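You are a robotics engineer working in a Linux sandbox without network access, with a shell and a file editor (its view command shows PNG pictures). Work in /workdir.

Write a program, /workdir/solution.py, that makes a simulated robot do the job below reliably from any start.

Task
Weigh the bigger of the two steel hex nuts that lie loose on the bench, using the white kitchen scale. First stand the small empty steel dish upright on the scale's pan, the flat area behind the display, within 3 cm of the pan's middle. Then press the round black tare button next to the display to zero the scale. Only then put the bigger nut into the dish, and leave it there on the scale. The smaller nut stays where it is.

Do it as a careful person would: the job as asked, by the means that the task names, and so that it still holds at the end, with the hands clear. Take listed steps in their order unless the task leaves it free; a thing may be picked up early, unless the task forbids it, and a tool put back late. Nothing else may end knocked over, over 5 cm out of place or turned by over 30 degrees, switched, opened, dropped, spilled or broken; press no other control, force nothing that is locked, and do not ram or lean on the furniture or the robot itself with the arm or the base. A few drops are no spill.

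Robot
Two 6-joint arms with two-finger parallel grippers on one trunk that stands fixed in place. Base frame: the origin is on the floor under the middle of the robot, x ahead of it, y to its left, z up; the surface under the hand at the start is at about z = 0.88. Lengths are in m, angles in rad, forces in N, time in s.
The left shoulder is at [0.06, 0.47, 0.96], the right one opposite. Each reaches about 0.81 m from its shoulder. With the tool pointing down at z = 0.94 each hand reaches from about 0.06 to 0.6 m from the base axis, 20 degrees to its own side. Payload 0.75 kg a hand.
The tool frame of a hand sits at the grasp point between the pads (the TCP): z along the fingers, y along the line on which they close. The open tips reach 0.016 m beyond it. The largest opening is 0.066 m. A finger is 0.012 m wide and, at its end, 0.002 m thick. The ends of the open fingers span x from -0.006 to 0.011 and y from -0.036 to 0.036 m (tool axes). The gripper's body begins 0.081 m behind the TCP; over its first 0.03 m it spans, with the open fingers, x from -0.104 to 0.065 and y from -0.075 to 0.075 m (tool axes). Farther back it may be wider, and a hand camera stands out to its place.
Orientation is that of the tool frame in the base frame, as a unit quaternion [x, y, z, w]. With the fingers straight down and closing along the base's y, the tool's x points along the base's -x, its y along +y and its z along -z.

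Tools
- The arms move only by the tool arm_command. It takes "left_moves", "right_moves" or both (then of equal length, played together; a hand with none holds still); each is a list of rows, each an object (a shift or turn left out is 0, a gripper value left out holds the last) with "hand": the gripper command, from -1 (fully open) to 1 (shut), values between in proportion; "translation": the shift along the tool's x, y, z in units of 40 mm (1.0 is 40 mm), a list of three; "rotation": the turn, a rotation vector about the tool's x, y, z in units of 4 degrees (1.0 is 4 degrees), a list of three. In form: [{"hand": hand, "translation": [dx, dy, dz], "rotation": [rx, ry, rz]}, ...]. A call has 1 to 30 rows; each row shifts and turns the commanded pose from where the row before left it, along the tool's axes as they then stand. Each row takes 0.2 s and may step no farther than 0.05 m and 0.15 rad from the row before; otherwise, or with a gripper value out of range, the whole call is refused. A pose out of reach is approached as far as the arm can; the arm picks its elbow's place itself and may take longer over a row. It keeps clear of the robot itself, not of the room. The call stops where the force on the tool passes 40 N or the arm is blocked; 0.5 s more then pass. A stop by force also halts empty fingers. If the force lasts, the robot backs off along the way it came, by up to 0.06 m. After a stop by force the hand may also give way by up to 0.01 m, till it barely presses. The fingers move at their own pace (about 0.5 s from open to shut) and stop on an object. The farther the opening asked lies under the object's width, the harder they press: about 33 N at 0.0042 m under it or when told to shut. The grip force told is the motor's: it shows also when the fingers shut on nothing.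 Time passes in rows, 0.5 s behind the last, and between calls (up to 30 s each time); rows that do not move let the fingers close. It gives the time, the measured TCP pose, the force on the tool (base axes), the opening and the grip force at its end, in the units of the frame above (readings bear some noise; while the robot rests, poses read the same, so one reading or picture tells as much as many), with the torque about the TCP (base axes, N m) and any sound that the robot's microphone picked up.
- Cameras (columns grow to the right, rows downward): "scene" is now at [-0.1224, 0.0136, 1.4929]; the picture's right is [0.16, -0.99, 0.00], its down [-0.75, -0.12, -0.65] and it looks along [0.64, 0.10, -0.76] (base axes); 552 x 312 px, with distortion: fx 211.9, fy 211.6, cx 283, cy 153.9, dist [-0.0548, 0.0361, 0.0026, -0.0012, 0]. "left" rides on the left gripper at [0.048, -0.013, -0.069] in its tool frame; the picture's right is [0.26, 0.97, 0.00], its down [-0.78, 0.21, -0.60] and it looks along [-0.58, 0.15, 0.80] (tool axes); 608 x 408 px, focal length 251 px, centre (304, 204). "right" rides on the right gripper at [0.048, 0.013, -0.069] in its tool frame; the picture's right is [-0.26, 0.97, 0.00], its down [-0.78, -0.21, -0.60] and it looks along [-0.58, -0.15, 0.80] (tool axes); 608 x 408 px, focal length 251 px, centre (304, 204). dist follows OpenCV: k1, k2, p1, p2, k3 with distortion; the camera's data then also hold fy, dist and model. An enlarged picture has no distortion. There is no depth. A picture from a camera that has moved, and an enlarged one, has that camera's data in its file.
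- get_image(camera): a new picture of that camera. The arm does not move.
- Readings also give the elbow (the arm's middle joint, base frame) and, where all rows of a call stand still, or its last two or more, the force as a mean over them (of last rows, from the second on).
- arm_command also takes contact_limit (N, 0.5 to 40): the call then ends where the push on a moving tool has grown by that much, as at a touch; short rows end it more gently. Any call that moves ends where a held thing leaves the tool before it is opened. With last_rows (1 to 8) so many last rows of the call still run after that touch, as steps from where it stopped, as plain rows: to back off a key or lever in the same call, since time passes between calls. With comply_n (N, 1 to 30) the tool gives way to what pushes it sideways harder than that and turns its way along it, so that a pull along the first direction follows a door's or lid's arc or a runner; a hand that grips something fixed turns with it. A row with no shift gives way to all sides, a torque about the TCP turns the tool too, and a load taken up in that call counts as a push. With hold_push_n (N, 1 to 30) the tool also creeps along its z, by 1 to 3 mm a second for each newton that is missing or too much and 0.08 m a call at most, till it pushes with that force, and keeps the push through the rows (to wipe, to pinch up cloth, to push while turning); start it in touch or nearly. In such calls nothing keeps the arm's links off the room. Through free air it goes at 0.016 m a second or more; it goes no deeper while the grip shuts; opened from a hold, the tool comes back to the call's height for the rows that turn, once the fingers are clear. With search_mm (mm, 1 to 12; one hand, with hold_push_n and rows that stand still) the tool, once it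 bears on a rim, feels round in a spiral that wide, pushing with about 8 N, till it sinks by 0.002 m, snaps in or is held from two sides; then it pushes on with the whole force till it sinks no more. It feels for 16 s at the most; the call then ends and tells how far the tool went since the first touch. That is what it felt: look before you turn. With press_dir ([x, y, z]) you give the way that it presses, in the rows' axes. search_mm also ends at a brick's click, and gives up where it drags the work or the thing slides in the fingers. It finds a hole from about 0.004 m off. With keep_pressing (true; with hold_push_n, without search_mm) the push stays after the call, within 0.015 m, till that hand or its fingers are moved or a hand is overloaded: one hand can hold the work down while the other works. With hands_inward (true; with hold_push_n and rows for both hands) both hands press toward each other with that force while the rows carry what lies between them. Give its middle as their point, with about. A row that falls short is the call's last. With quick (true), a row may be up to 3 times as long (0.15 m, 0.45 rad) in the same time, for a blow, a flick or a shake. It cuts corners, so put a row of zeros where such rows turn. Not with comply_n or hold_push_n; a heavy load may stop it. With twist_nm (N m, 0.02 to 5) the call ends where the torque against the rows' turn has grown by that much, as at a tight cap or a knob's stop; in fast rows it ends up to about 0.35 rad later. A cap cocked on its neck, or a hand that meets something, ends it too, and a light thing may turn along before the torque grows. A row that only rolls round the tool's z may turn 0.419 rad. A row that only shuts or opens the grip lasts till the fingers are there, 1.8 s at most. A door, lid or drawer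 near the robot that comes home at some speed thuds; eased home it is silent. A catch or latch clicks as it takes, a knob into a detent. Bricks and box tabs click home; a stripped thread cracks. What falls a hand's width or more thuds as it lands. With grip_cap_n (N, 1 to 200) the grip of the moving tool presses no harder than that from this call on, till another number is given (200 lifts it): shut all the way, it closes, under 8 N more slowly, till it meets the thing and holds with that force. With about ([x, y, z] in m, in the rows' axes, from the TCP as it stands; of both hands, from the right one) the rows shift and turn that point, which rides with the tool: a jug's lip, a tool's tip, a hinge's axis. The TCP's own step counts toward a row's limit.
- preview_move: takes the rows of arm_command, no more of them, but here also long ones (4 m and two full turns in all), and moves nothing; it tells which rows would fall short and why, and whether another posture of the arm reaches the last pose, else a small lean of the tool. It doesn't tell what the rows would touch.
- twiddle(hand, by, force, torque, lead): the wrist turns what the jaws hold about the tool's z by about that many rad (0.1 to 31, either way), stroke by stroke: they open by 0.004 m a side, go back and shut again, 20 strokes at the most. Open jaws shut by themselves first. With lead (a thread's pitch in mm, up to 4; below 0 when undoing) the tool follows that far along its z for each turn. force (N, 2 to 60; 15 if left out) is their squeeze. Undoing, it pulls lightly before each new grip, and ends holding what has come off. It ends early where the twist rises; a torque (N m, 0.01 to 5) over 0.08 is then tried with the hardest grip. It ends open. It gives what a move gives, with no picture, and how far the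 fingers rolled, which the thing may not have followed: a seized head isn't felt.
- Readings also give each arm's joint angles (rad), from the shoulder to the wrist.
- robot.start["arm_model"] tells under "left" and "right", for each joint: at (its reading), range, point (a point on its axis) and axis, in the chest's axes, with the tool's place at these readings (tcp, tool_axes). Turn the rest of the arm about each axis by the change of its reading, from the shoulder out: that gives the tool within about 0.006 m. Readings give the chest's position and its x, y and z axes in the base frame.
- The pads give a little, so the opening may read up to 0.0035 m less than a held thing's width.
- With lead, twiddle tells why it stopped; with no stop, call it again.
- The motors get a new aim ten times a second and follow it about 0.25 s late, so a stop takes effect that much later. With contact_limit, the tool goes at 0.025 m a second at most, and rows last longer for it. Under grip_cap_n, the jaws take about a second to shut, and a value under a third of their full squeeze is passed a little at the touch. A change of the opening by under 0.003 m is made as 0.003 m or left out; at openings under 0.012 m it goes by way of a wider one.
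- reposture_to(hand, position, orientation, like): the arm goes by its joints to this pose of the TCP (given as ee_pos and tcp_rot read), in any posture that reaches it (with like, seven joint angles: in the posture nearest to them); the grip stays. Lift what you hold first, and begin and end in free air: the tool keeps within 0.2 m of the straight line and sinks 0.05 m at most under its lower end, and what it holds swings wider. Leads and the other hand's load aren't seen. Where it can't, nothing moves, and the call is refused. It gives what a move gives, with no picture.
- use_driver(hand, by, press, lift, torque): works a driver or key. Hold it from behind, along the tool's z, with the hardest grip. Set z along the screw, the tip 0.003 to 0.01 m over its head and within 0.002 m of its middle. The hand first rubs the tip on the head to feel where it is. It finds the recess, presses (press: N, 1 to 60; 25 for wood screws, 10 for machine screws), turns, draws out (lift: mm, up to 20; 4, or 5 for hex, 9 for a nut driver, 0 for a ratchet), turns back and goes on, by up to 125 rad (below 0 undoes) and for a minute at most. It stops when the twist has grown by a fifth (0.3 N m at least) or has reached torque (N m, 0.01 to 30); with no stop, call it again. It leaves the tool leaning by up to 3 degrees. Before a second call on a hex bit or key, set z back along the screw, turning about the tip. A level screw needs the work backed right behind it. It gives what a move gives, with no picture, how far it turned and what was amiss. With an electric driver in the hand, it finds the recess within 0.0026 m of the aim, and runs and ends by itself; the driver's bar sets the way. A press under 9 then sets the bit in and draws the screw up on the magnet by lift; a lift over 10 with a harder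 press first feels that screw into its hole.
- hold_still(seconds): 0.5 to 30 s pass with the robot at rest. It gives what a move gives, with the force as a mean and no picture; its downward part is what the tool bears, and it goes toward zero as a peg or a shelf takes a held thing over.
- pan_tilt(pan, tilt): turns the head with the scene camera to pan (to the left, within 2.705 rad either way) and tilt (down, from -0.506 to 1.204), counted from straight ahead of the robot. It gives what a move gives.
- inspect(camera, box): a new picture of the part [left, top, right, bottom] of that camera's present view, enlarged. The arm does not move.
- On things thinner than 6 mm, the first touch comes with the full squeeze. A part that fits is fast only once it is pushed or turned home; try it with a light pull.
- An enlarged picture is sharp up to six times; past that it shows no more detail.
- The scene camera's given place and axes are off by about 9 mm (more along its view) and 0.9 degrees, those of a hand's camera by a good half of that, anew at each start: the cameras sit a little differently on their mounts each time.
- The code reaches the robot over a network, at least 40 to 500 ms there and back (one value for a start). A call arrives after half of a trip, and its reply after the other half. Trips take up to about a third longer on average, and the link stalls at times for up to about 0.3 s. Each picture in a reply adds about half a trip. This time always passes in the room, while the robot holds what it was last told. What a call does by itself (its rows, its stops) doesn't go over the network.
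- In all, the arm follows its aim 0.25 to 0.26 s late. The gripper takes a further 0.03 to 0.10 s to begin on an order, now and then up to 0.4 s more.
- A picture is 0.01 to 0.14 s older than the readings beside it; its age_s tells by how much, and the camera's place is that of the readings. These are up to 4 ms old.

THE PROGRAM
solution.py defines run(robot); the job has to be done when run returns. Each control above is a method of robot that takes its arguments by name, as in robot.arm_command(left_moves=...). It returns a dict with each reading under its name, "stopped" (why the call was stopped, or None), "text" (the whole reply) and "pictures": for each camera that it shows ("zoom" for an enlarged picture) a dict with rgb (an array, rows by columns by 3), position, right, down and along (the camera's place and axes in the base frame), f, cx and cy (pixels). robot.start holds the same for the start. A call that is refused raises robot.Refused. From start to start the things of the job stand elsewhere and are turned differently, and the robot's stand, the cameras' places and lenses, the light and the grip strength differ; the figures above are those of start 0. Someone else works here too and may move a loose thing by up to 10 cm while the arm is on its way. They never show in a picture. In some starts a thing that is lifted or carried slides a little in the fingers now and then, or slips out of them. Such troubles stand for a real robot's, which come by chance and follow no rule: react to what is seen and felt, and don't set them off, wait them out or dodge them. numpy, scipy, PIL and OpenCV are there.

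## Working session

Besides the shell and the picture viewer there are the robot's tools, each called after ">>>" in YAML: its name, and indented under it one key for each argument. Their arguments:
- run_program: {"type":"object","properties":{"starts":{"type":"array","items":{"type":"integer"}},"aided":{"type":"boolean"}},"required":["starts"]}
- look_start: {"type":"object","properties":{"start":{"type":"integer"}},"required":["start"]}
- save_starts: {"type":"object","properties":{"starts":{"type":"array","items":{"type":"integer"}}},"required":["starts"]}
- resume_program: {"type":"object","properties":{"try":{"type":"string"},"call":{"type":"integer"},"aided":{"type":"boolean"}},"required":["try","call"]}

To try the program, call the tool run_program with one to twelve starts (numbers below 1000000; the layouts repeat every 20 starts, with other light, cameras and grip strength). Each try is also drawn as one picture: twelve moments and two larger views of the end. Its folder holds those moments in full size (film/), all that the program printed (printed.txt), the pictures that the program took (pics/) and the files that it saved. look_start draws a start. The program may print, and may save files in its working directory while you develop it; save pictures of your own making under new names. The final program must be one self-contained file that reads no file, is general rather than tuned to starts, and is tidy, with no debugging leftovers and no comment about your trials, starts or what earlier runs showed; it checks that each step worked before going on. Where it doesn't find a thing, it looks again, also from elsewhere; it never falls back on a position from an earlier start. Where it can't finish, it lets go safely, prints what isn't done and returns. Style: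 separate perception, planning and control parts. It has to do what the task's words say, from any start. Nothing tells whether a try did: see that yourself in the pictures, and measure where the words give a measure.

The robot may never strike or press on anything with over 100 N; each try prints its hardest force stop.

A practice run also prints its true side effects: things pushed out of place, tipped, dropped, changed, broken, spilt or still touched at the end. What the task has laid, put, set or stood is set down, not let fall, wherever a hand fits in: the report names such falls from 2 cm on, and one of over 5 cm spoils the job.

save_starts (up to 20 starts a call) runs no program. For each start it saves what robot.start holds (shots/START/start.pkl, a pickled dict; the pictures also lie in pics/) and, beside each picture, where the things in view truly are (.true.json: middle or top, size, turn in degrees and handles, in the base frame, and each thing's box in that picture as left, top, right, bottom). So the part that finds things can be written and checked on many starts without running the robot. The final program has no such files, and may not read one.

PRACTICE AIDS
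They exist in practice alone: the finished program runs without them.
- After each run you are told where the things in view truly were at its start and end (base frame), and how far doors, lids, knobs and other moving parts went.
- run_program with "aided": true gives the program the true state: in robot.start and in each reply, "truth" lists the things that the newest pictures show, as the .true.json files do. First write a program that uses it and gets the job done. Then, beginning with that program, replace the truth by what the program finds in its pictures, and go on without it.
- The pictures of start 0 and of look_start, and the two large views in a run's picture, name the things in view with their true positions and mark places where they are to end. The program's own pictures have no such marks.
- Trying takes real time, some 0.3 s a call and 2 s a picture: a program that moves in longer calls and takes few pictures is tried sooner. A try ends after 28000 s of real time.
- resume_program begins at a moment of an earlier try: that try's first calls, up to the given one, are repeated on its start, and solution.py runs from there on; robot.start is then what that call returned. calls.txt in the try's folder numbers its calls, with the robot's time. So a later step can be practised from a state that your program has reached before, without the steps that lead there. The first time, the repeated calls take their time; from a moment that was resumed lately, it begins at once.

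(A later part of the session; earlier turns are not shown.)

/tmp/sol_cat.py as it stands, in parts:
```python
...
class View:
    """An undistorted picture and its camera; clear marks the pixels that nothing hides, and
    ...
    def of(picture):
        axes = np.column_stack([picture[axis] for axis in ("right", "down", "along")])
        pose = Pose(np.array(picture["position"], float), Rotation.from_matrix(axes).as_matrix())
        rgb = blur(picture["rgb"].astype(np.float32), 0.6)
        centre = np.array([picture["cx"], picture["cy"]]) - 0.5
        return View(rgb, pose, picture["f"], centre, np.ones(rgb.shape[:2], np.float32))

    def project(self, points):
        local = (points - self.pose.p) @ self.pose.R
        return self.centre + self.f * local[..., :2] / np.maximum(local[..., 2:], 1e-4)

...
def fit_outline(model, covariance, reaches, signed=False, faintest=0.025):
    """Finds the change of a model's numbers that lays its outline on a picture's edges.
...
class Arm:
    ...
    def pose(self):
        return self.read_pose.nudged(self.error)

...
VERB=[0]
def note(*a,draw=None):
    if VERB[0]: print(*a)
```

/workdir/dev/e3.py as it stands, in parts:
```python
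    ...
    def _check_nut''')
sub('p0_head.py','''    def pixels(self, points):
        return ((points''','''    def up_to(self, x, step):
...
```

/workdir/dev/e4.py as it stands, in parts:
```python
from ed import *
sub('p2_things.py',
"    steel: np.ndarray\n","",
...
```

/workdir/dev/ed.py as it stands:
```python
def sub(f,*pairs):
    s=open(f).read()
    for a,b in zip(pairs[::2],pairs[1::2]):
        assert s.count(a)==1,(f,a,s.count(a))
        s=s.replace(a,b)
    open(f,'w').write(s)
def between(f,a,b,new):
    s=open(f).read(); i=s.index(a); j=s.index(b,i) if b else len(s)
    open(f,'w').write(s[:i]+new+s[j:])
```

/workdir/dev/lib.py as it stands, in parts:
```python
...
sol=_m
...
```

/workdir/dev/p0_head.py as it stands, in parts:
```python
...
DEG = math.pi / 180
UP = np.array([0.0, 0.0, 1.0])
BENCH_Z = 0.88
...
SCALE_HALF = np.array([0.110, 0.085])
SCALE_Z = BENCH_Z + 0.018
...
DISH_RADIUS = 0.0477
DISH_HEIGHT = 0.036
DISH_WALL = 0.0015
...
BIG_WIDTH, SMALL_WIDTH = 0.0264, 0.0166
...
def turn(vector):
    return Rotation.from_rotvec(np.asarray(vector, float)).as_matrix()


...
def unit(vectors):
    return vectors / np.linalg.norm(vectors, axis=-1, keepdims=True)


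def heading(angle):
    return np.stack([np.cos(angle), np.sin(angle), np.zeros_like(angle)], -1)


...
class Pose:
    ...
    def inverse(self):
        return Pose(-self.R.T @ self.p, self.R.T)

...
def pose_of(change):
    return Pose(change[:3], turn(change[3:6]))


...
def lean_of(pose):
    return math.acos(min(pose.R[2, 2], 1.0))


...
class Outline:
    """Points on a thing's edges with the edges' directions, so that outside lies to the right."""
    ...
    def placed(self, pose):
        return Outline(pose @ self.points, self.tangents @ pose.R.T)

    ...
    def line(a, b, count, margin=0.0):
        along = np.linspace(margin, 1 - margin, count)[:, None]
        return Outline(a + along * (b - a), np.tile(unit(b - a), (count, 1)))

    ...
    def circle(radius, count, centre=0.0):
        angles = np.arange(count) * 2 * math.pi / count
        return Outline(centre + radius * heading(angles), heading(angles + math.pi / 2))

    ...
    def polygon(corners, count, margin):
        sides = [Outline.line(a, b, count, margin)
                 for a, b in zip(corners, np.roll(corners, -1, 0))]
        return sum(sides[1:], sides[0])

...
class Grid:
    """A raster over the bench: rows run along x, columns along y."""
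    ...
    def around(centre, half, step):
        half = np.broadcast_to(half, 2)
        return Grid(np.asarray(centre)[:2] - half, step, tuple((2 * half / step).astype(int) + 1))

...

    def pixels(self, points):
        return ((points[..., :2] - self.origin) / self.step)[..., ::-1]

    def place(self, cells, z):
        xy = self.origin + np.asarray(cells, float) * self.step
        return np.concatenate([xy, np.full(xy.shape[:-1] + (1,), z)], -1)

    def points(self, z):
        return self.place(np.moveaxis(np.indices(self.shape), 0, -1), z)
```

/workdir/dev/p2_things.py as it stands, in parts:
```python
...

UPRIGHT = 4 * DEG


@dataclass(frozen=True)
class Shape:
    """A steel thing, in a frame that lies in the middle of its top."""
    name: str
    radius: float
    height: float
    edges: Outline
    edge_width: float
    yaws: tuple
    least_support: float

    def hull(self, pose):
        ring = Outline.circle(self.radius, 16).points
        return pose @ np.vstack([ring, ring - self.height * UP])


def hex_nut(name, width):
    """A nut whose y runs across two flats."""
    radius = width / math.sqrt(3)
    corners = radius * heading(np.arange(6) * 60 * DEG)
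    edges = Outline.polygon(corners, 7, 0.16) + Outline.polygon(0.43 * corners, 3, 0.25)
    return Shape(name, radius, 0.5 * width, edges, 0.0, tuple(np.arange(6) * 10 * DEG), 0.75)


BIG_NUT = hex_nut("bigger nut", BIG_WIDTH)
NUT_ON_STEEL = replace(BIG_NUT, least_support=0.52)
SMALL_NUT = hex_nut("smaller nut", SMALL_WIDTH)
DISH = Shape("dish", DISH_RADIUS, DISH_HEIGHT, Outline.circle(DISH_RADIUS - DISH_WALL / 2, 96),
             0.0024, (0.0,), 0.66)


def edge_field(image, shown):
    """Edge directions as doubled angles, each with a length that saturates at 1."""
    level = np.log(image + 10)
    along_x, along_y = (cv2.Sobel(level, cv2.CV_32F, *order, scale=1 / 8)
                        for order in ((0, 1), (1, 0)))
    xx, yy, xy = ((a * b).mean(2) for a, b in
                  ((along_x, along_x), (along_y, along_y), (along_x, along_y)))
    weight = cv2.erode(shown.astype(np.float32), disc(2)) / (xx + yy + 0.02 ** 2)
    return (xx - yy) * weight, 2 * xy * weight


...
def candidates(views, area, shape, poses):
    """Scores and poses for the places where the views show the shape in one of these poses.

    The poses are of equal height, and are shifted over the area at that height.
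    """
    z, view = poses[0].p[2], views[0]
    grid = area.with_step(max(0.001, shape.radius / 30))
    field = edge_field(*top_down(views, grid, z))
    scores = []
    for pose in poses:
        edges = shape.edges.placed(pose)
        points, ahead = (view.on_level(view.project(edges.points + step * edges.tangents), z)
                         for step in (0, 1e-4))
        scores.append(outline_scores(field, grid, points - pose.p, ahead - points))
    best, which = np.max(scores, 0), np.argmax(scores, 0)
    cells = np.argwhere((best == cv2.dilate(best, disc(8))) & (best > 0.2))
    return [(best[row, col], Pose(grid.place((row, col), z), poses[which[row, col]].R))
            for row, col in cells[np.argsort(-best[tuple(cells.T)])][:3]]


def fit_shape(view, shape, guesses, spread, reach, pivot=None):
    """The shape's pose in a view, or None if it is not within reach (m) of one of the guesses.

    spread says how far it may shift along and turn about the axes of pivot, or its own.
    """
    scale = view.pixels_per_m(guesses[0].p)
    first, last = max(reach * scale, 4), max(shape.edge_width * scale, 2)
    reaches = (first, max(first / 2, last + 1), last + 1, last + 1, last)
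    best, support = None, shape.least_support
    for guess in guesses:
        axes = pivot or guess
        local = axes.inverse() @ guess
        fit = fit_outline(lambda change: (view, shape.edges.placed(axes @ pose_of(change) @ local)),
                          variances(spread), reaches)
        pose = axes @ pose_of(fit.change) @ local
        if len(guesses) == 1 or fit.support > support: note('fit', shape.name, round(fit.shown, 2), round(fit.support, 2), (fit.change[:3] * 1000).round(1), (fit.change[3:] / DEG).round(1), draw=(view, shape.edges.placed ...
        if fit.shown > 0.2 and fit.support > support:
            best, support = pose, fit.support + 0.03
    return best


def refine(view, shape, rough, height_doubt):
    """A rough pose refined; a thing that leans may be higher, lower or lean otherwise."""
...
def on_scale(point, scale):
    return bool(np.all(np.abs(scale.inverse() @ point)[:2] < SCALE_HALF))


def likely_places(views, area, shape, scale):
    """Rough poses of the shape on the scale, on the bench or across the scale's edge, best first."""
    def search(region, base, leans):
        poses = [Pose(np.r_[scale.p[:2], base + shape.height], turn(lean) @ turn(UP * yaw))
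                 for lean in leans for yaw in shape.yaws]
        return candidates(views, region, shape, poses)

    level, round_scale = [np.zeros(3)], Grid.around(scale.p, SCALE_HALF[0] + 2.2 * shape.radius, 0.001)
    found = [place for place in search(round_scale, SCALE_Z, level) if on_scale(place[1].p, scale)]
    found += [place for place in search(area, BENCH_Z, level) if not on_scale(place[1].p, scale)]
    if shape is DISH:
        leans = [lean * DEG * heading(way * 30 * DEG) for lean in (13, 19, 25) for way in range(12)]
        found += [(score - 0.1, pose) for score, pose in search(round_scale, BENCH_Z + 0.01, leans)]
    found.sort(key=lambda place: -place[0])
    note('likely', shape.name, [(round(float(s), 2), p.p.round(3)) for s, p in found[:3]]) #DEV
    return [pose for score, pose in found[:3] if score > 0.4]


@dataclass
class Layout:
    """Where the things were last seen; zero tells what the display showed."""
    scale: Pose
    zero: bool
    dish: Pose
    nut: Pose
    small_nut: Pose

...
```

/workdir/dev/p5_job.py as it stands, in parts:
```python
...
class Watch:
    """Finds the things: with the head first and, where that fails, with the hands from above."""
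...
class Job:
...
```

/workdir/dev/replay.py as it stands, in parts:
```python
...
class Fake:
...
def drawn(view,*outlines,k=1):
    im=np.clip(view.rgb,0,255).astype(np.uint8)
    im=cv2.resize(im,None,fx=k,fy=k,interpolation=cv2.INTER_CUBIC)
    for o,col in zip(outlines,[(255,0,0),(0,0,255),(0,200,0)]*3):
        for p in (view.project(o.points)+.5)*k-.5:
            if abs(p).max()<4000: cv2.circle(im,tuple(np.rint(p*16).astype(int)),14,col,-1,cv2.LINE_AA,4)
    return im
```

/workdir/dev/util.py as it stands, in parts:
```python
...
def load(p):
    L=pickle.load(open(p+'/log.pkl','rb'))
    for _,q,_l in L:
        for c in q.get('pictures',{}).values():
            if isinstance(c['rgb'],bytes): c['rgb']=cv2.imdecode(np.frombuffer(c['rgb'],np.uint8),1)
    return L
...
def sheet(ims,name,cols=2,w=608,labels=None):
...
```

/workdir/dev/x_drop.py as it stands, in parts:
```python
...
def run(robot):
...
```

>>> run_program:
  starts: [2,14,19]
  aided: true

```text
start 2: the program ran to its end; ended at 108 s after 59 calls; force stops 0; side effects: none; picture: runs/017_start2/film.png
truly, at the start (base frame, m): grit dish middle [0.311, -0.253, 0.898], turned -113.0 degrees; kitchen scale pan top [0.358, 0.06, 0.898], turned -90.0 degrees; kitchen scale tare button middle [0.254, 0.005, 0.899], slid to -0.0 (shut 0.0, open 0.002); m-sixteen hex nut middle [0.251, 0.201, 0.886], turned -7.0 degrees; kitchen scale middle [0.34, 0.06, 0.889], turned -90.0 degrees; right wire nail middle [0.51, 0.155, 0.926], slid to 0.0 (shut 0.0, open 0.016); left wire nail middle [0.51, 0.225, 0.926], slid to 0.0 (shut 0.0, open 0.016); nailed rail middle [0.51, 0.19, 0.897], turned -90.0 degrees; m-ten hex nut middle [0.36, 0.31, 0.884], turned -90.0 degrees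; plywood feeder base middle [0.52, -0.21, 0.886], turned -87.0 degrees; mesh vent frame middle [0.545, -0.01, 0.889], turned -92.0 degrees; beech peg middle [0.59, 0.19, 0.926], slid to 0.0 (shut 0.0, open 0.014); pegged joint middle [0.59, 0.19, 0.9], turned -90.0 degrees; beech makers plaque middle [0.51, -0.37, 0.887], turned -93.0 degrees; screwed cleat middle [0.51, 0.36, 0.897], turned -90.0 degrees; staple gun lever middle [0.698, 0.007, 0.996], turned to -0.0 degrees (shut 0.0, open 20.0)
truly, at the end (base frame, m): grit dish middle [0.311, -0.253, 0.898], turned -113.0 degrees; kitchen scale pan top [0.358, 0.06, 0.898], turned -90.0 degrees; kitchen scale tare button middle [0.254, 0.005, 0.899], slid to -0.0 (shut 0.0, open 0.002); m-sixteen hex nut middle [0.404, 0.157, 0.896], turned 0.0 degrees; m-ten hex nut middle [0.36, 0.31, 0.884], turned -90.0 degrees; right wood screw middle [0.51, 0.32, 0.925], slid to -0.0 (shut 0.0, open 0.018); left wood screw middle [0.51, 0.4, 0.925], slid to -0.0 (shut 0.0, open 0.018); screwed cleat middle [0.51, 0.36, 0.897], turned -90.0 degrees; left wire nail middle [0.51, 0.225, 0.926], slid to 0.0 (shut 0.0, open 0.016); beech makers plaque middle [0.51, -0.37, 0.887], turned -93.0 degrees; right wire nail middle [0.51, 0.155, 0.926], slid to 0.0 (shut 0.0, open 0.016); nailed rail middle [0.51, 0.19, 0.897], turned -90.0 degrees; plywood feeder base middle [0.52, -0.21, 0.886], turned -87.0 degrees; old batten middle [0.585, 0.36, 0.897], turned -90.0 degrees; beech peg middle [0.59, 0.19, 0.926], slid to 0.0 (shut 0.0, open 0.014); pegged joint middle [0.59, 0.19, 0.9], turned -90.0 degrees
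truly, parts that move: kitchen scale tare button slides from 0 (shut) to 2 (open) mm: -0 at the start, -0 to -0 on the way, -0 at the end; right wire nail slides from 0 (shut) to 16 (open) mm: 0 at the start, 0 to 0 on the way, 0 at the end; left wire nail slides from 0 (shut) to 16 (open) mm: 0 at the start, 0 to 0 on the way, 0 at the end; beech peg slides from 0 (shut) to 14 (open) mm: 0 at the start, 0 to 0 on the way, 0 at the end; staple gun lever turns from 0 (shut) to 20 (open) degrees: -0 at the start, -0 to -0 on the way, -0 at the end; right wood screw slides from 0 (shut) to 18 (open) mm: -0 at the start, -0 to -0 on the way, -0 at the end; old screw slides from 0 (shut) to 18 (open) mm: 18 at the start, 18 to 18 on the way, 18 at the end; left wood screw slides from 0 (shut) to 18 (open) mm: -0 at the start, -0 to -0 on the way, -0 at the end
0 nut [-0.088  0.141 -0.005]
  trouble the left arm was stopped (stopped in row 11 (left hand): the held thing left the tool; the commanded pose is now the measured one)
1 nut [-0.017  0.118 -0.005]
  let go at [0.052 0.088 0.028]
STOP the bigger nut is not to be seen

start 14: the program ran to its end; ended at 143 s after 114 calls; force stops 0; side effects: none; picture: runs/017_start14/film.png
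truly, at the start (base frame, m): grit dish middle [0.326, -0.17, 0.898], turned 115.0 degrees; kitchen scale pan top [0.408, 0.06, 0.898], turned -90.0 degrees; kitchen scale tare button middle [0.304, 0.005, 0.899], slid to -0.0 (shut 0.0, open 0.002); m-sixteen hex nut middle [0.29, 0.325, 0.886], turned -133.0 degrees; kitchen scale middle [0.39, 0.06, 0.889], turned -90.0 degrees; m-ten hex nut middle [0.41, 0.31, 0.884], turned -90.0 degrees; nailed rail middle [0.56, 0.19, 0.897], turned -90.0 degrees; plywood feeder base middle [0.57, -0.21, 0.886], turned -87.0 degrees; right wood screw middle [0.56, 0.32, 0.925], slid to -0.0 (shut 0.0, open 0.018); mesh vent frame middle [0.595, -0.01, 0.889], turned -92.0 degrees; beech peg middle [0.64, 0.19, 0.926], slid to 0.0 (shut 0.0, open 0.014); screwed cleat middle [0.56, 0.36, 0.897], turned -90.0 degrees; beech makers plaque middle [0.56, -0.37, 0.887], turned -93.0 degrees; left wood screw middle [0.56, 0.4, 0.925], slid to -0.0 (shut 0.0, open 0.018); pegged joint middle [0.64, 0.19, 0.9], turned -90.0 degrees
truly, at the end (base frame, m): grit dish middle [0.326, -0.17, 0.898], turned 115.0 degrees; kitchen scale pan top [0.408, 0.06, 0.898], turned -90.0 degrees; kitchen scale tare button middle [0.304, 0.005, 0.899], slid to -0.0 (shut 0.0, open 0.002); m-sixteen hex nut middle [0.398, 0.163, 0.896], turned -179.0 degrees; m-ten hex nut middle [0.41, 0.31, 0.884], turned -90.0 degrees; right wood screw middle [0.56, 0.32, 0.925], slid to -0.0 (shut 0.0, open 0.018); left wire nail middle [0.56, 0.225, 0.926], slid to 0.0 (shut 0.0, open 0.016); screwed cleat middle [0.56, 0.36, 0.897], turned -90.0 degrees; beech makers plaque middle [0.56, -0.37, 0.887], turned -93.0 degrees; right wire nail middle [0.56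, 0.155, 0.926], slid to 0.0 (shut 0.0, open 0.016); nailed rail middle [0.56, 0.19, 0.897], turned -90.0 degrees; plywood feeder base middle [0.57, -0.21, 0.886], turned -87.0 degrees; rough ramp board middle [0.38, -0.62, 0.889], turned 0.0 degrees; kitchen scale middle [0.39, 0.06, 0.889], turned -90.0 degrees; old batten middle [0.635, 0.36, 0.897], turned -90.0 degrees; beech peg middle [0.64, 0.19, 0.926], slid to 0.0 (shut 0.0, open 0.014)
truly, parts that move: kitchen scale tare button slides from 0 (shut) to 2 (open) mm: -0 at the start, -0 to -0 on the way, -0 at the end; right wood screw slides from 0 (shut) to 18 (open) mm: -0 at the start, -0 to -0 on the way, -0 at the end; beech peg slides from 0 (shut) to 14 (open) mm: 0 at the start, 0 to 0 on the way, 0 at the end; left wood screw slides from 0 (shut) to 18 (open) mm: -0 at the start, -0 to -0 on the way, -0 at the end; left wire nail slides from 0 (shut) to 16 (open) mm: 0 at the start, 0 to 0 on the way, 0 at the end; right wire nail slides from 0 (shut) to 16 (open) mm: 0 at the start, 0 to 0 on the way, 0 at the end; top left bench drawer slides from 0 (shut) to 421 (open) mm: 0 at the start, 0 to 0 on the way, 0 at the end; middle left bench drawer slides from 0 (shut) to 421 (open) mm: 0 at the start, 0 to 0 on the way, 0 at the end
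0 nut [-0.099  0.266 -0.005]
  let go at [0.028 0.084 0.03 ]
1 nut [ 0.034  0.123 -0.005]
  let go at [0.025 0.092 0.029]
2 nut [ 0.025  0.122 -0.005]
  let go at [-0.004  0.082  0.029]
3 nut [-0.003  0.081  0.013]
  let go at [0.007 0.086 0.029]
4 nut [ 0.231 -0.043 -0.005]
  trouble neither arm reaches
STOP the bigger nut is not to be seen

start 19: the program ran to its end; ended at 121 s after 107 calls; force stops 0; side effects: none; picture: runs/017_start19/film.png
truly, at the start (base frame, m): grit dish middle [0.447, -0.217, 0.898], turned 120.0 degrees; kitchen scale pan top [0.408, 0.06, 0.898], turned -90.0 degrees; kitchen scale tare button middle [0.304, 0.005, 0.899], slid to -0.0 (shut 0.0, open 0.002); m-sixteen hex nut middle [0.307, 0.238, 0.886], turned -31.0 degrees; kitchen scale middle [0.39, 0.06, 0.889], turned -90.0 degrees; m-ten hex nut middle [0.41, 0.31, 0.884], turned -90.0 degrees; right wire nail middle [0.56, 0.155, 0.926], slid to 0.0 (shut 0.0, open 0.016); left wire nail middle [0.56, 0.225, 0.926], slid to 0.0 (shut 0.0, open 0.016); nailed rail middle [0.56, 0.19, 0.897], turned -90.0 degrees; mesh vent frame middle [0.595, -0.01, 0.889], turned -92.0 degrees; plywood feeder base middle [0.57, -0.21, 0.886], turned -87.0 degrees; right wood screw middle [0.56, 0.32, 0.925], slid to -0.0 (shut 0.0, open 0.018); beech peg middle [0.64, 0.19, 0.926], slid to 0.0 (shut 0.0, open 0.014); pegged joint middle [0.64, 0.19, 0.9], turned -90.0 degrees; screwed cleat middle [0.56, 0.36, 0.897], turned -90.0 degrees
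truly, at the end (base frame, m): grit dish middle [0.447, -0.217, 0.898], turned 120.0 degrees; kitchen scale pan top [0.408, 0.06, 0.898], turned -90.0 degrees; kitchen scale tare button middle [0.304, 0.005, 0.899], slid to -0.0 (shut 0.0, open 0.002); m-sixteen hex nut middle [0.424, 0.164, 0.896], turned -2.0 degrees; m-ten hex nut middle [0.41, 0.31, 0.884], turned -90.0 degrees; right wood screw middle [0.56, 0.32, 0.925], slid to -0.0 (shut 0.0, open 0.018); left wire nail middle [0.56, 0.225, 0.926], slid to 0.0 (shut 0.0, open 0.016); screwed cleat middle [0.56, 0.36, 0.897], turned -90.0 degrees; beech makers plaque middle [0.56, -0.37, 0.887], turned -93.0 degrees; nailed rail middle [0.56, 0.19, 0.897], turned -90.0 degrees; kitchen scale middle [0.39, 0.06, 0.889], turned -90.0 degrees; plywood feeder base middle [0.57, -0.21, 0.886], turned -87.0 degrees; rough ramp board middle [0.38, -0.62, 0.889], turned 0.0 degrees; old batten middle [0.635, 0.36, 0.897], turned -90.0 degrees; beech peg middle [0.64, 0.19, 0.926], slid to 0.0 (shut 0.0, open 0.014); pegged joint middle [0.64, 0.19, 0.9], turned -90.0 degrees
truly, parts that move: kitchen scale tare button slides from 0 (shut) to 2 (open) mm: -0 at the start, -0 to -0 on the way, -0 at the end; right wire nail slides from 0 (shut) to 16 (open) mm: 0 at the start, 0 to 0 on the way, 0 at the end; left wire nail slides from 0 (shut) to 16 (open) mm: 0 at the start, 0 to 0 on the way, 0 at the end; right wood screw slides from 0 (shut) to 18 (open) mm: -0 at the start, -0 to -0 on the way, -0 at the end; beech peg slides from 0 (shut) to 14 (open) mm: 0 at the start, 0 to 0 on the way, 0 at the end; left wood screw slides from 0 (shut) to 18 (open) mm: -0 at the start, -0 to -0 on the way, -0 at the end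; old screw slides from 0 (shut) to 18 (open) mm: 18 at the start, 18 to 18 on the way, 18 at the end; top left bench drawer slides from 0 (shut) to 421 (open) mm: 0 at the start, 0 to 0 on the way, 0 at the end
0 nut [-0.082  0.179 -0.005]
  trouble the left arm was stopped (stopped in row 5 (left hand): the held thing left the tool; the commanded pose is now the measured one)
1 nut [-0.079  0.177 -0.005]
  let go at [0.011 0.086 0.03 ]
2 nut [ 0.016  0.135 -0.005]
  let go at [-0.019  0.092  0.029]
3 nut [-0.018  0.128 -0.005]
  let go at [0.033 0.085 0.028]
4 nut [ 0.21  -0.086 -0.005]
  trouble neither arm reaches
STOP the bigger nut is not to be seen
```

```bash
cd /workdir/dev && tail -n 42 ../runs/017_start14/notes.txt | cut -c1-200 | head -24; grep -n "fit bigger" ../runs/017_start19/notes.txt | tail -22 | cut -c1-120; python - <<'E'
from util import *
for r in ('017_start2','017_start14','017_start19'):
    L=load('../runs/'+r)
    print(r,[(n,q['args'].get('camera'),q['call'][:3]) for n,(t,q,l) in enumerate(L) if q.get('pictures') and n>0 and q['call']!='arm_command'][-26:])
E
```

```text
[100 116s] fit bigger nut 1.0 0.15 [ 0.   0.1 -0.1] [ 0.   0.  -0.9]
[100 116s] fit bigger nut 1.0 0.12 [-0.2  0.2 -0.2] [ 0.  -0.  -1.2]
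[100 116s] fit bigger nut 1.0 0.12 [ 0.6 -1.2  1. ] [ 0.  -0.  -8.4]
[101 122s] move left [0.3353 0.0661 1.028 ] miss [-0.  -0.2  0.4  0.4 -0.4 -0.2] F [-8.9, 15.3, -3.9] w 0.0658 0.891 None
[102 122s] locate 29 [1.2 1.3 0.6 0.2 0.3 0.1] [ 0.4 -0.2 -0.4  0.2 -0.1  0.1]
[102 122s] on_scale 0.58 1.0 [0.7 0.7 0.5] [-0.09  0.18 -0.05]
[102 122s] fix [ 2.5 -0.  -1.3  0.1  0.1  0. ]
[102 122s] likely bigger nut [(0.37, array([0.589, 0.044, 0.893])), (0.36, array([ 0.595, -0.048,  0.893])), (0.34, array([0.616, 0.045, 0.893]))]
[103 125s] move left [0.36  0.272 1.028] miss [-1.7 -0.3 -2.3 -0.6  0.2  0.1] F [11.2, -9.3, 3.8] w 0.0658 0.702 None
[104 125s] locate 51 [1.2 0.8 0.7 0.2 0.3 0.1] [-0.5 -0.1  0.1 -0.6  0.6 -0.1]
[104 125s] on_scale 0.08 0.55 [0.2 0.1 0.3] [-0.05  0.06 -0.  ]
[104 125s] fix [-2.8 -1.1 -0.  -0.6  0.6 -0.1]
[104 125s] likely bigger nut [(0.49, array([0.39 , 0.314, 0.893])), (0.37, array([0.618, 0.242, 0.893])), (0.34, array([0.533, 0.308, 0.893]))]
[104 125s] fit bigger nut 1.0 0.47 [ 0.   0.3 -0.1] [-0.   0.  -0.1]
[105 128s] move left [0.2   0.272 1.028] miss [ 1.6 -0.8  2.   0.4 -0.7 -0. ] F [6.8, -8.6, 1.1] w 0.0658 0.575 None
[106 128s] locate 69 [0.7 0.8 0.8 0.1 0.2 0.1] [-0.2  0.2  0.1  0.5 -0.9  0.2]
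[106 128s] on_scale 0.36 0.85 [ 0.3 -0.3  0.2] [0.07 0.08 0.  ]
[106 128s] fix [ 0.5  0.9  1.2  0.5 -0.7  0.2]
[106 128s] likely bigger nut [(0.44, array([0.392, 0.162, 0.893])), (0.41, array([0.387, 0.313, 0.893])), (0.41, array([0.371, 0.175, 0.893]))]
[106 128s] fit bigger nut 1.0 0.4 [-0.9 -0.6 -0. ] [-0.  -0.   2.5]
[106 128s] fit bigger nut 1.0 0.52 [-0.  -0.6 -0. ] [-0. -0. -3.]
[106 128s] fit bigger nut 1.0 0.45 [ 1.4 -2.1  0.3] [ 0.  -0.   0.1]
[107 131s] move left [0.33 0.34 1.15] miss [-0.7  0.8 -0.6 -0.8  0.2 -0.4] F [-11.1, 4.3, -10.3] w 0.0658 0.813 None
[108 134s] move right [0.3079 0.0161 1.028 ] miss [-4.8  0.1  1.8 -0.4 -0.8  0.2] F [-12.6, -28.9, -13.2] w 0.0659 0.971 None
119:[78 83s] fit bigger nut 1.0 0.08 [-0.6 -0.5  0.3] [ 0.  -0.  -4.2]
120:[78 83s] fit bigger nut 1.0 0.1 [-0.6  0.  -0.5] [ 0.   0.  -0.3]
121:[78 83s] fit bigger nut 1.0 0.08 [-1.1 -0.8  0.3] [ 0.  -0.  -4.4]
122:[78 83s] fit bigger nut 1.0 0.23 [-0.5 -0.6 -0.2] [ 0.   0.  -3.9]
133:[82 90s] fit bigger nut 1.0 0.35 [0.6 1.1 0. ] [-0.   0.   0.7]
139:[84 93s] fit bigger nut 1.0 0.7 [-0.1  0.4 -0.1] [-0. -0.  0.]
140:[84 93s] fit bigger nut 1.0 0.8 [0.9 0.1 0.2] [ 0.  -0.   0.6]
148:[91 96s] fit bigger nut 1.0 0.18 [ 0.4 -0.8  0. ] [-0.   0.   0.1]
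149:[92 96s] fit bigger nut 1.0 0.38 [0.5 1.3 0.1] [-0.  -0.   0.6]
150:[93 96s] fit bigger nut 1.0 0.22 [-0.2 -0.2 -0.1] [ 0.   0.  -3.9]
151:[93 96s] fit bigger nut 1.0 0.13 [-2.  -1.4  0.2] [-0.   0.  -5.2]
152:[93 96s] fit bigger nut 1.0 0.1 [ 0.9  1.9 -1.3] [0.  0.  5.9]
153:[93 96s] fit bigger nut 1.0 0.22 [-0.5  0.1 -0.4] [ 0. -0. -4.]
154:[93 96s] fit bigger nut 1.0 0.07 [ 0.4 -0.4  0.6] [ 0.   0.  -0.1]
155:[93 96s] fit bigger nut 1.0 0.13 [-2.  -1.3  0.1] [-0.   0.  -5.3]
156:[93 96s] fit bigger nut 1.0 0.08 [ 0.6  1.9 -1.2] [ 0.  -0.   1.7]
157:[93 96s] fit bigger nut 1.0 0.12 [-1.8 -1.2  0.1] [-0.   0.  -5.5]
158:[93 96s] fit bigger nut 1.0 0.23 [-0.5 -0.7 -0.2] [ 0.   0.  -3.7]
169:[97 104s] fit bigger nut 1.0 0.37 [0.4 0.4 0. ] [ 0.   0.  -1.3]
175:[99 106s] fit bigger nut 1.0 0.63 [-0.1 -0.5  0.1] [ 0.   0.  -0.5]
182:[102 112s] fit bigger nut 0.83 0.6 [ 0.5 -0.8  0.1] [ 0.  -0.  -0.9]
193:[106 118s] fit bigger nut 1.0 0.65 [-0.7  0.  -0.2] [ 0.   0.  -1.6]
017_start2 [(11, 'scene', 'ins'), (12, 'scene', 'ins'), (14, 'left', 'get'), (16, 'left', 'get'), (22, 'scene', 'ins'), (23, 'scene', 'ins'), (24, 'scene', 'ins'), (25, 'scene', 'ins'), (26, 'scene', 'ins'), (27, 'scene', 'ins'), (29, 'left', 'get'), (31, 'left', 'get'), (38, 'scene', 'ins'), (39, 'scene', 'ins'), (40, 'scene', 'ins'), (41, 'scene', 'ins'), (42, 'scene', 'ins'), (43, 'scene', 'ins'), (44, 'scene', 'ins'), (45, 'scene', 'ins'), (47, 'left', 'get'), (49, 'left', 'get'), (51, 'left', 'get'), (54, 'right', 'get'), (56, 'right', 'get'), (58, 'right', 'get')]
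017_start14 [(73, 'scene', 'ins'), (74, 'scene', 'ins'), (75, 'scene', 'ins'), (76, 'scene', 'ins'), (77, 'scene', 'ins'), (78, 'scene', 'ins'), (80, 'left', 'get'), (82, 'left', 'get'), (84, 'left', 'get'), (87, 'right', 'get'), (89, 'right', 'get'), (91, 'right', 'get'), (93, 'scene', 'ins'), (94, 'scene', 'ins'), (95, 'scene', 'ins'), (96, 'scene', 'ins'), (97, 'scene', 'ins'), (98, 'scene', 'ins'), (99, 'scene', 'ins'), (100, 'scene', 'ins'), (102, 'left', 'get'), (104, 'left', 'get'), (106, 'left', 'get'), (109, 'right', 'get'), (111, 'right', 'get'), (113, 'right', 'get')]
017_start19 [(70, 'scene', 'ins'), (71, 'scene', 'ins'), (72, 'scene', 'ins'), (73, 'scene', 'ins'), (74, 'scene', 'ins'), (75, 'scene', 'ins'), (76, 'scene', 'ins'), (77, 'scene', 'ins'), (78, 'scene', 'ins'), (80, 'left', 'get'), (82, 'left', 'get'), (84, 'left', 'get'), (86, 'scene', 'ins'), (87, 'scene', 'ins'), (88, 'scene', 'ins'), (89, 'scene', 'ins'), (90, 'scene', 'ins'), (91, 'scene', 'ins'), (92, 'scene', 'ins'), (93, 'scene', 'ins'), (95, 'left', 'get'), (97, 'left', 'get'), (99, 'left', 'get'), (102, 'right', 'get'), (104, 'right', 'get'), (106, 'right', 'get')]
```

```bash
cd /workdir/dev && python - <<'E'
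from util import *
ims=[];lab=[]
for r,ns in (('017_start2',(41,47)),('017_start14',(96,106)),('017_start19',(89,84))):
    L=load('../runs/'+r)
    for n in ns: ims.append(list(L[n][1]['pictures'].values())[0]['rgb']); lab.append(f'{r} {n}')
sheet(ims,'a',2,608,lab)
E
```

```text
(no output)
```

View /workdir/dev/a.png

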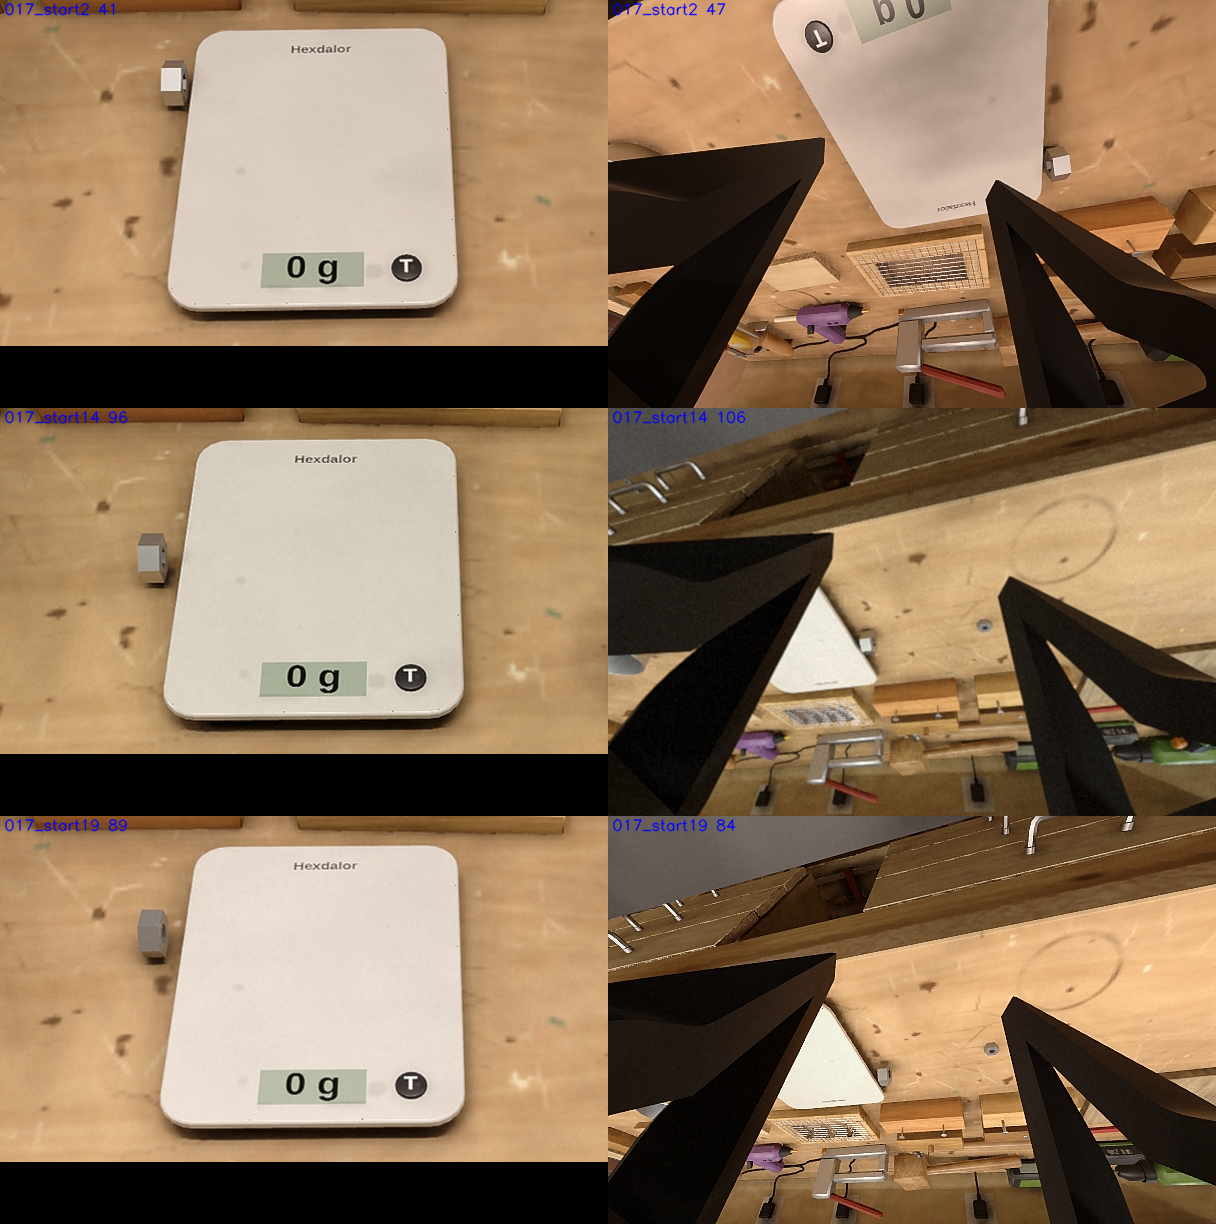

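```bash
cd /workdir/dev && cp p?_*.py old/ && cat > e5.py <<'E'
from ed import *
sub('p0_head.py',
'''    def pixels(self, points):''',
'''    def tiles(self, size, margin):
        """Square parts that cover it, each with a margin round it."""
        rows, cols = (np.arange(size / 2, count * self.step, size) for count in self.shape)
        return [Grid.around(self.origin + (x, y), size / 2 + margin, self.step)
                for x in rows for y in cols]

    def middle(self, z):
        return self.place(np.divide(self.shape, 2), z)

    def pixels(self, points):''')
between('p2_things.py','@dataclass(frozen=True)\nclass Shape','def edge_field',
'''@dataclass(frozen=True)
class Shape:
    """A steel thing, in a frame that lies in the middle of its top.

    Where edges may be hidden, faces holds the normals of the two faces that meet at each point.
    """
    name: str
    radius: float
    height: float
    edges: Outline
    edge_width: float
    yaws: tuple
    least_support: float
    faces: np.ndarray = None

    def hull(self, pose):
        ring = Outline.circle(self.radius, 16).points
        return pose @ np.vstack([ring, ring - self.height * UP])

    def outline(self, pose, eye):
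        """The edges that show from eye, in the thing's own frame."""
        if self.faces is None:
            return self.edges
        shown = (self.faces @ unit(pose.inverse() @ eye)).max(1) > 0.15
        return Outline(self.edges.points[shown], self.edges.tangents[shown])


def hex_nut(name, width):
    """A nut whose y runs across two flats."""
    radius = width / math.sqrt(3)
    corners = radius * heading(np.arange(6) * 60 * DEG)
    edges = Outline.polygon(corners, 7, 0.16) + Outline.polygon(0.43 * corners, 3, 0.25)
    return Shape(name, radius, 0.5 * width, edges, 0.0, tuple(np.arange(6) * 10 * DEG), 0.75)


def with_all_edges(nut):
    """The same nut for poses in which it does not lie flat."""
    lines, faces, down = [], [], -nut.height * UP
    for angle in np.arange(6) * 60 * DEG:
        a, b, flat, next_flat = heading(angle + np.array([0, 60, 30, 90]) * DEG)
        a, b = nut.radius * a, nut.radius * b
        lines += [Outline.line(*ends, 6, 0.16) for ends in ((a, b), (a + down, b + down), (b, b + down))]
        faces += [(flat, UP), (flat, -UP), (flat, next_flat)]
    return replace(nut, edges=sum(lines[1:], lines[0]), faces=np.repeat(faces, 6, 0),
                   yaws=tuple(np.arange(4) * 15 * DEG), least_support=0.62)


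BIG_NUT = hex_nut("bigger nut", BIG_WIDTH)
NUT_ON_STEEL = replace(BIG_NUT, least_support=0.52)
TIPPED_NUT = with_all_edges(BIG_NUT)
SMALL_NUT = hex_nut("smaller nut", SMALL_WIDTH)
DISH = Shape("dish", DISH_RADIUS, DISH_HEIGHT, Outline.circle(DISH_RADIUS - DISH_WALL / 2, 96),
             0.0024, (0.0,), 0.66)


''')
sub('p2_things.py',
"        edges = shape.edges.placed(pose)\n","        edges = shape.outline(pose, view.pose.p).placed(pose)\n",
"""    first, last = max(reach""","""    if scale * shape.radius < FEWEST_PIXELS:
        return None
    first, last = max(reach""",
"UPRIGHT = 4 * DEG\n","UPRIGHT = 4 * DEG\nFEWEST_PIXELS = 14\n",
"""        local = axes.inverse() @ guess
        fit = fit_outline(lambda change: (view, shape.edges.placed(axes @ pose_of(change) @ local)),""",
"""        local, edges = axes.inverse() @ guess, shape.outline(guess, view.pose.p)
        fit = fit_outline(lambda change: (view, edges.placed(axes @ pose_of(change) @ local)),""",
"draw=(view, shape.edges.placed(pose))","draw=(view, edges.placed(pose))")
between('p2_things.py','def likely_places','@dataclass\nclass Layout',
'''def likely_places(views, area, shape, scale):
    """Rough poses of the shape on the scale, on the bench or across the scale's edge, best first."""
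    def search(region, base, lean=0.0, ways=(0.0,)):
        z = base + shape.height * math.cos(lean) + min(shape.radius, 0.038) * math.sin(lean)
        poses = [Pose(region.middle(z), turn(lean * heading(way)) @ turn(UP * yaw))
                 for way in ways for yaw in shape.yaws]
        return [(score, pose) for score, pose in candidates(views, region, shape, poses)
                if on_scale(pose.p, scale) == (base == SCALE_Z) or 0 < lean < 80 * DEG]

    round_scale = Grid.around(scale.p, SCALE_HALF[0] + 2.2 * shape.radius, 0.001)
    ways, found = np.arange(24) * 15 * DEG, []
    if shape is TIPPED_NUT:
        for region, base, lean, count in ((round_scale, SCALE_Z, 90, 12), (area, BENCH_Z, 90, 12),
                                          (round_scale, BENCH_Z, 55, 24)):
            for tile in region.tiles(0.15, 0.025):
                found += search(tile, base, lean * DEG, ways[:count])
    else:
        found += search(round_scale, SCALE_Z) + search(area, BENCH_Z)
    for lean in (13, 19, 25) if shape is DISH else ():
        found += [(score - 0.1, pose) for score, pose in search(round_scale, BENCH_Z, lean * DEG, ways[::2])]
    found.sort(key=lambda place: -place[0])
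    note('likely', shape.name, [(round(float(s), 2), p.p.round(3), round(lean_of(p) / DEG)) for s, p in found[:4]]) #DEV
    return [pose for score, pose in found[:3] if score > 0.4]


''')
E
python e5.py && cat > t31.py <<'E'
from replay import *
import time
ims=[]
for r,up in (('017_start2',45),('017_start14',78),('017_start19',78)):
    V={}
    orig=Watch._sight_scale
    def spy(self):
        v=orig(self); V['v']=v; return v
    Watch._sight_scale=spy
    sol.run=None
    L=load('../runs/'+r)
    # rebuild views from the log directly
    job=Job(Fake(L,12)); 
    try: job.run()
    except End: pass
    Watch._sight_scale=orig
    mount=job.watch.head.mount; scale=job.watch.scale
    ns=[n for n in range(up-9,up+1) if L[n][1]['call']=='inspect']
    def vw(n):
        v=View.of(L[n][1]['pictures']['zoom']); return replace(v,pose=v.pose@mount)
    print(r,[(n,L[n][1]['args']['box']) for n in ns])
    n0=ns[0]; views=[vw(n0+3),vw(n0),vw(n0+1),vw(n0+2)]
    sol.VERB[0]=1; t=time.time()
    P=likely_places(views,Watch.AREA,TIPPED_NUT,scale); print('t',time.time()-t)
    for p in P:
        q=refine(views[0],TIPPED_NUT,p,0.001)
        if q:
            print('  ->',(q@np.array([0,0,-.0066])).round(4),round(lean_of(q)/DEG))
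            c=views[0].project(q.p).astype(int)
            ims.append(drawn(views[0],TIPPED_NUT.outline(q,views[0].pose.p).placed(q),k=3)[max(0,3*c[1]-120):3*c[1]+120,max(0,3*c[0]-120):3*c[0]+120])
    sol.VERB[0]=0
sheet(ims,'a',4,300)
E
python t31.py
```

```text
017_start2 [(38, [205, 110, 343, 201]), (39, [104, 110, 254, 201]), (40, [306, 110, 454, 200]), (41, [223, 130, 307, 191]), (42, [331, 142, 388, 180]), (43, [170, 139, 225, 174]), (44, [217, 128, 264, 160]), (45, [331, 142, 388, 179])]
likely bigger nut [(0.82, array([0.394, 0.15 , 0.895]), 90), (0.69, array([ 0.503, -0.07 ,  0.895]), 90), (0.59, array([0.256, 0.057, 0.9  ]), 55), (0.57, array([0.512, 0.041, 0.895]), 90)]
t 5.923868656158447
fit bigger nut 1.0 0.87 [-0.1  0.7  0.2] [0.6 0.7 1.3]
  -> [0.3935 0.1564 0.8958] 90
fit bigger nut 0.0 0.0 [0. 0. 0.] [0. 0. 0.]
fit bigger nut 1.0 0.7 [ 0.4 -0.   0.1] [-0.2  2.4 -2. ]
  -> [0.2505 0.0575 0.8962] 57
017_start14 [(71, [195, 104, 352, 206]), (72, [81, 104, 251, 206]), (73, [309, 104, 478, 206]), (74, [215, 117, 307, 181]), (75, [310, 138, 370, 180]), (76, [158, 127, 218, 163]), (77, [204, 130, 259, 167]), (78, [310, 138, 370, 180])]
likely bigger nut [(0.81, array([0.386, 0.164, 0.895]), 90), (0.63, array([ 0.549, -0.053,  0.895]), 90), (0.59, array([0.303, 0.082, 0.9  ]), 55), (0.59, array([0.303, 0.083, 0.9  ]), 55)]
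t 5.881945371627808
fit bigger nut 1.0 0.9 [-0.   0.1  0.6] [ 1.   0.7 -2.9]
  -> [0.3858 0.17   0.8953] 90
fit bigger nut 0.0 0.0 [0. 0. 0.] [0. 0. 0.]
fit bigger nut 1.0 0.5 [ 0.7 -1.3 -0.2] [ -0.    0.2 -12. ]
017_start19 [(70, [191, 103, 354, 210]), (71, [72, 103, 249, 210]), (72, [310, 102, 485, 210]), (73, [212, 114, 306, 179]), (74, [320, 110, 377, 145]), (75, [153, 124, 214, 161]), (76, [207, 181, 274, 236]), (77, [232, 144, 291, 188]), (78, [320, 109, 377, 144])]
likely bigger nut [(0.75, array([0.427, 0.168, 0.895]), 90), (0.61, array([0.316, 0.086, 0.9  ]), 55), (0.59, array([0.316, 0.068, 0.9  ]), 55), (0.57, array([0.316, 0.084, 0.9  ]), 55)]
t 5.943771600723267
fit bigger nut 1.0 0.88 [-0.7 -0.6  0.3] [ 0.7 -0.7 -3. ]
  -> [0.4264 0.1743 0.8947] 91
fit bigger nut 1.0 0.57 [0.6 2.4 0.4] [ 0.   0.1 13.6]
fit bigger nut 1.0 0.67 [0.5 0.4 0.9] [-0.2 -1.3 -1.9]
  -> [0.3113 0.0689 0.8964] 54
```

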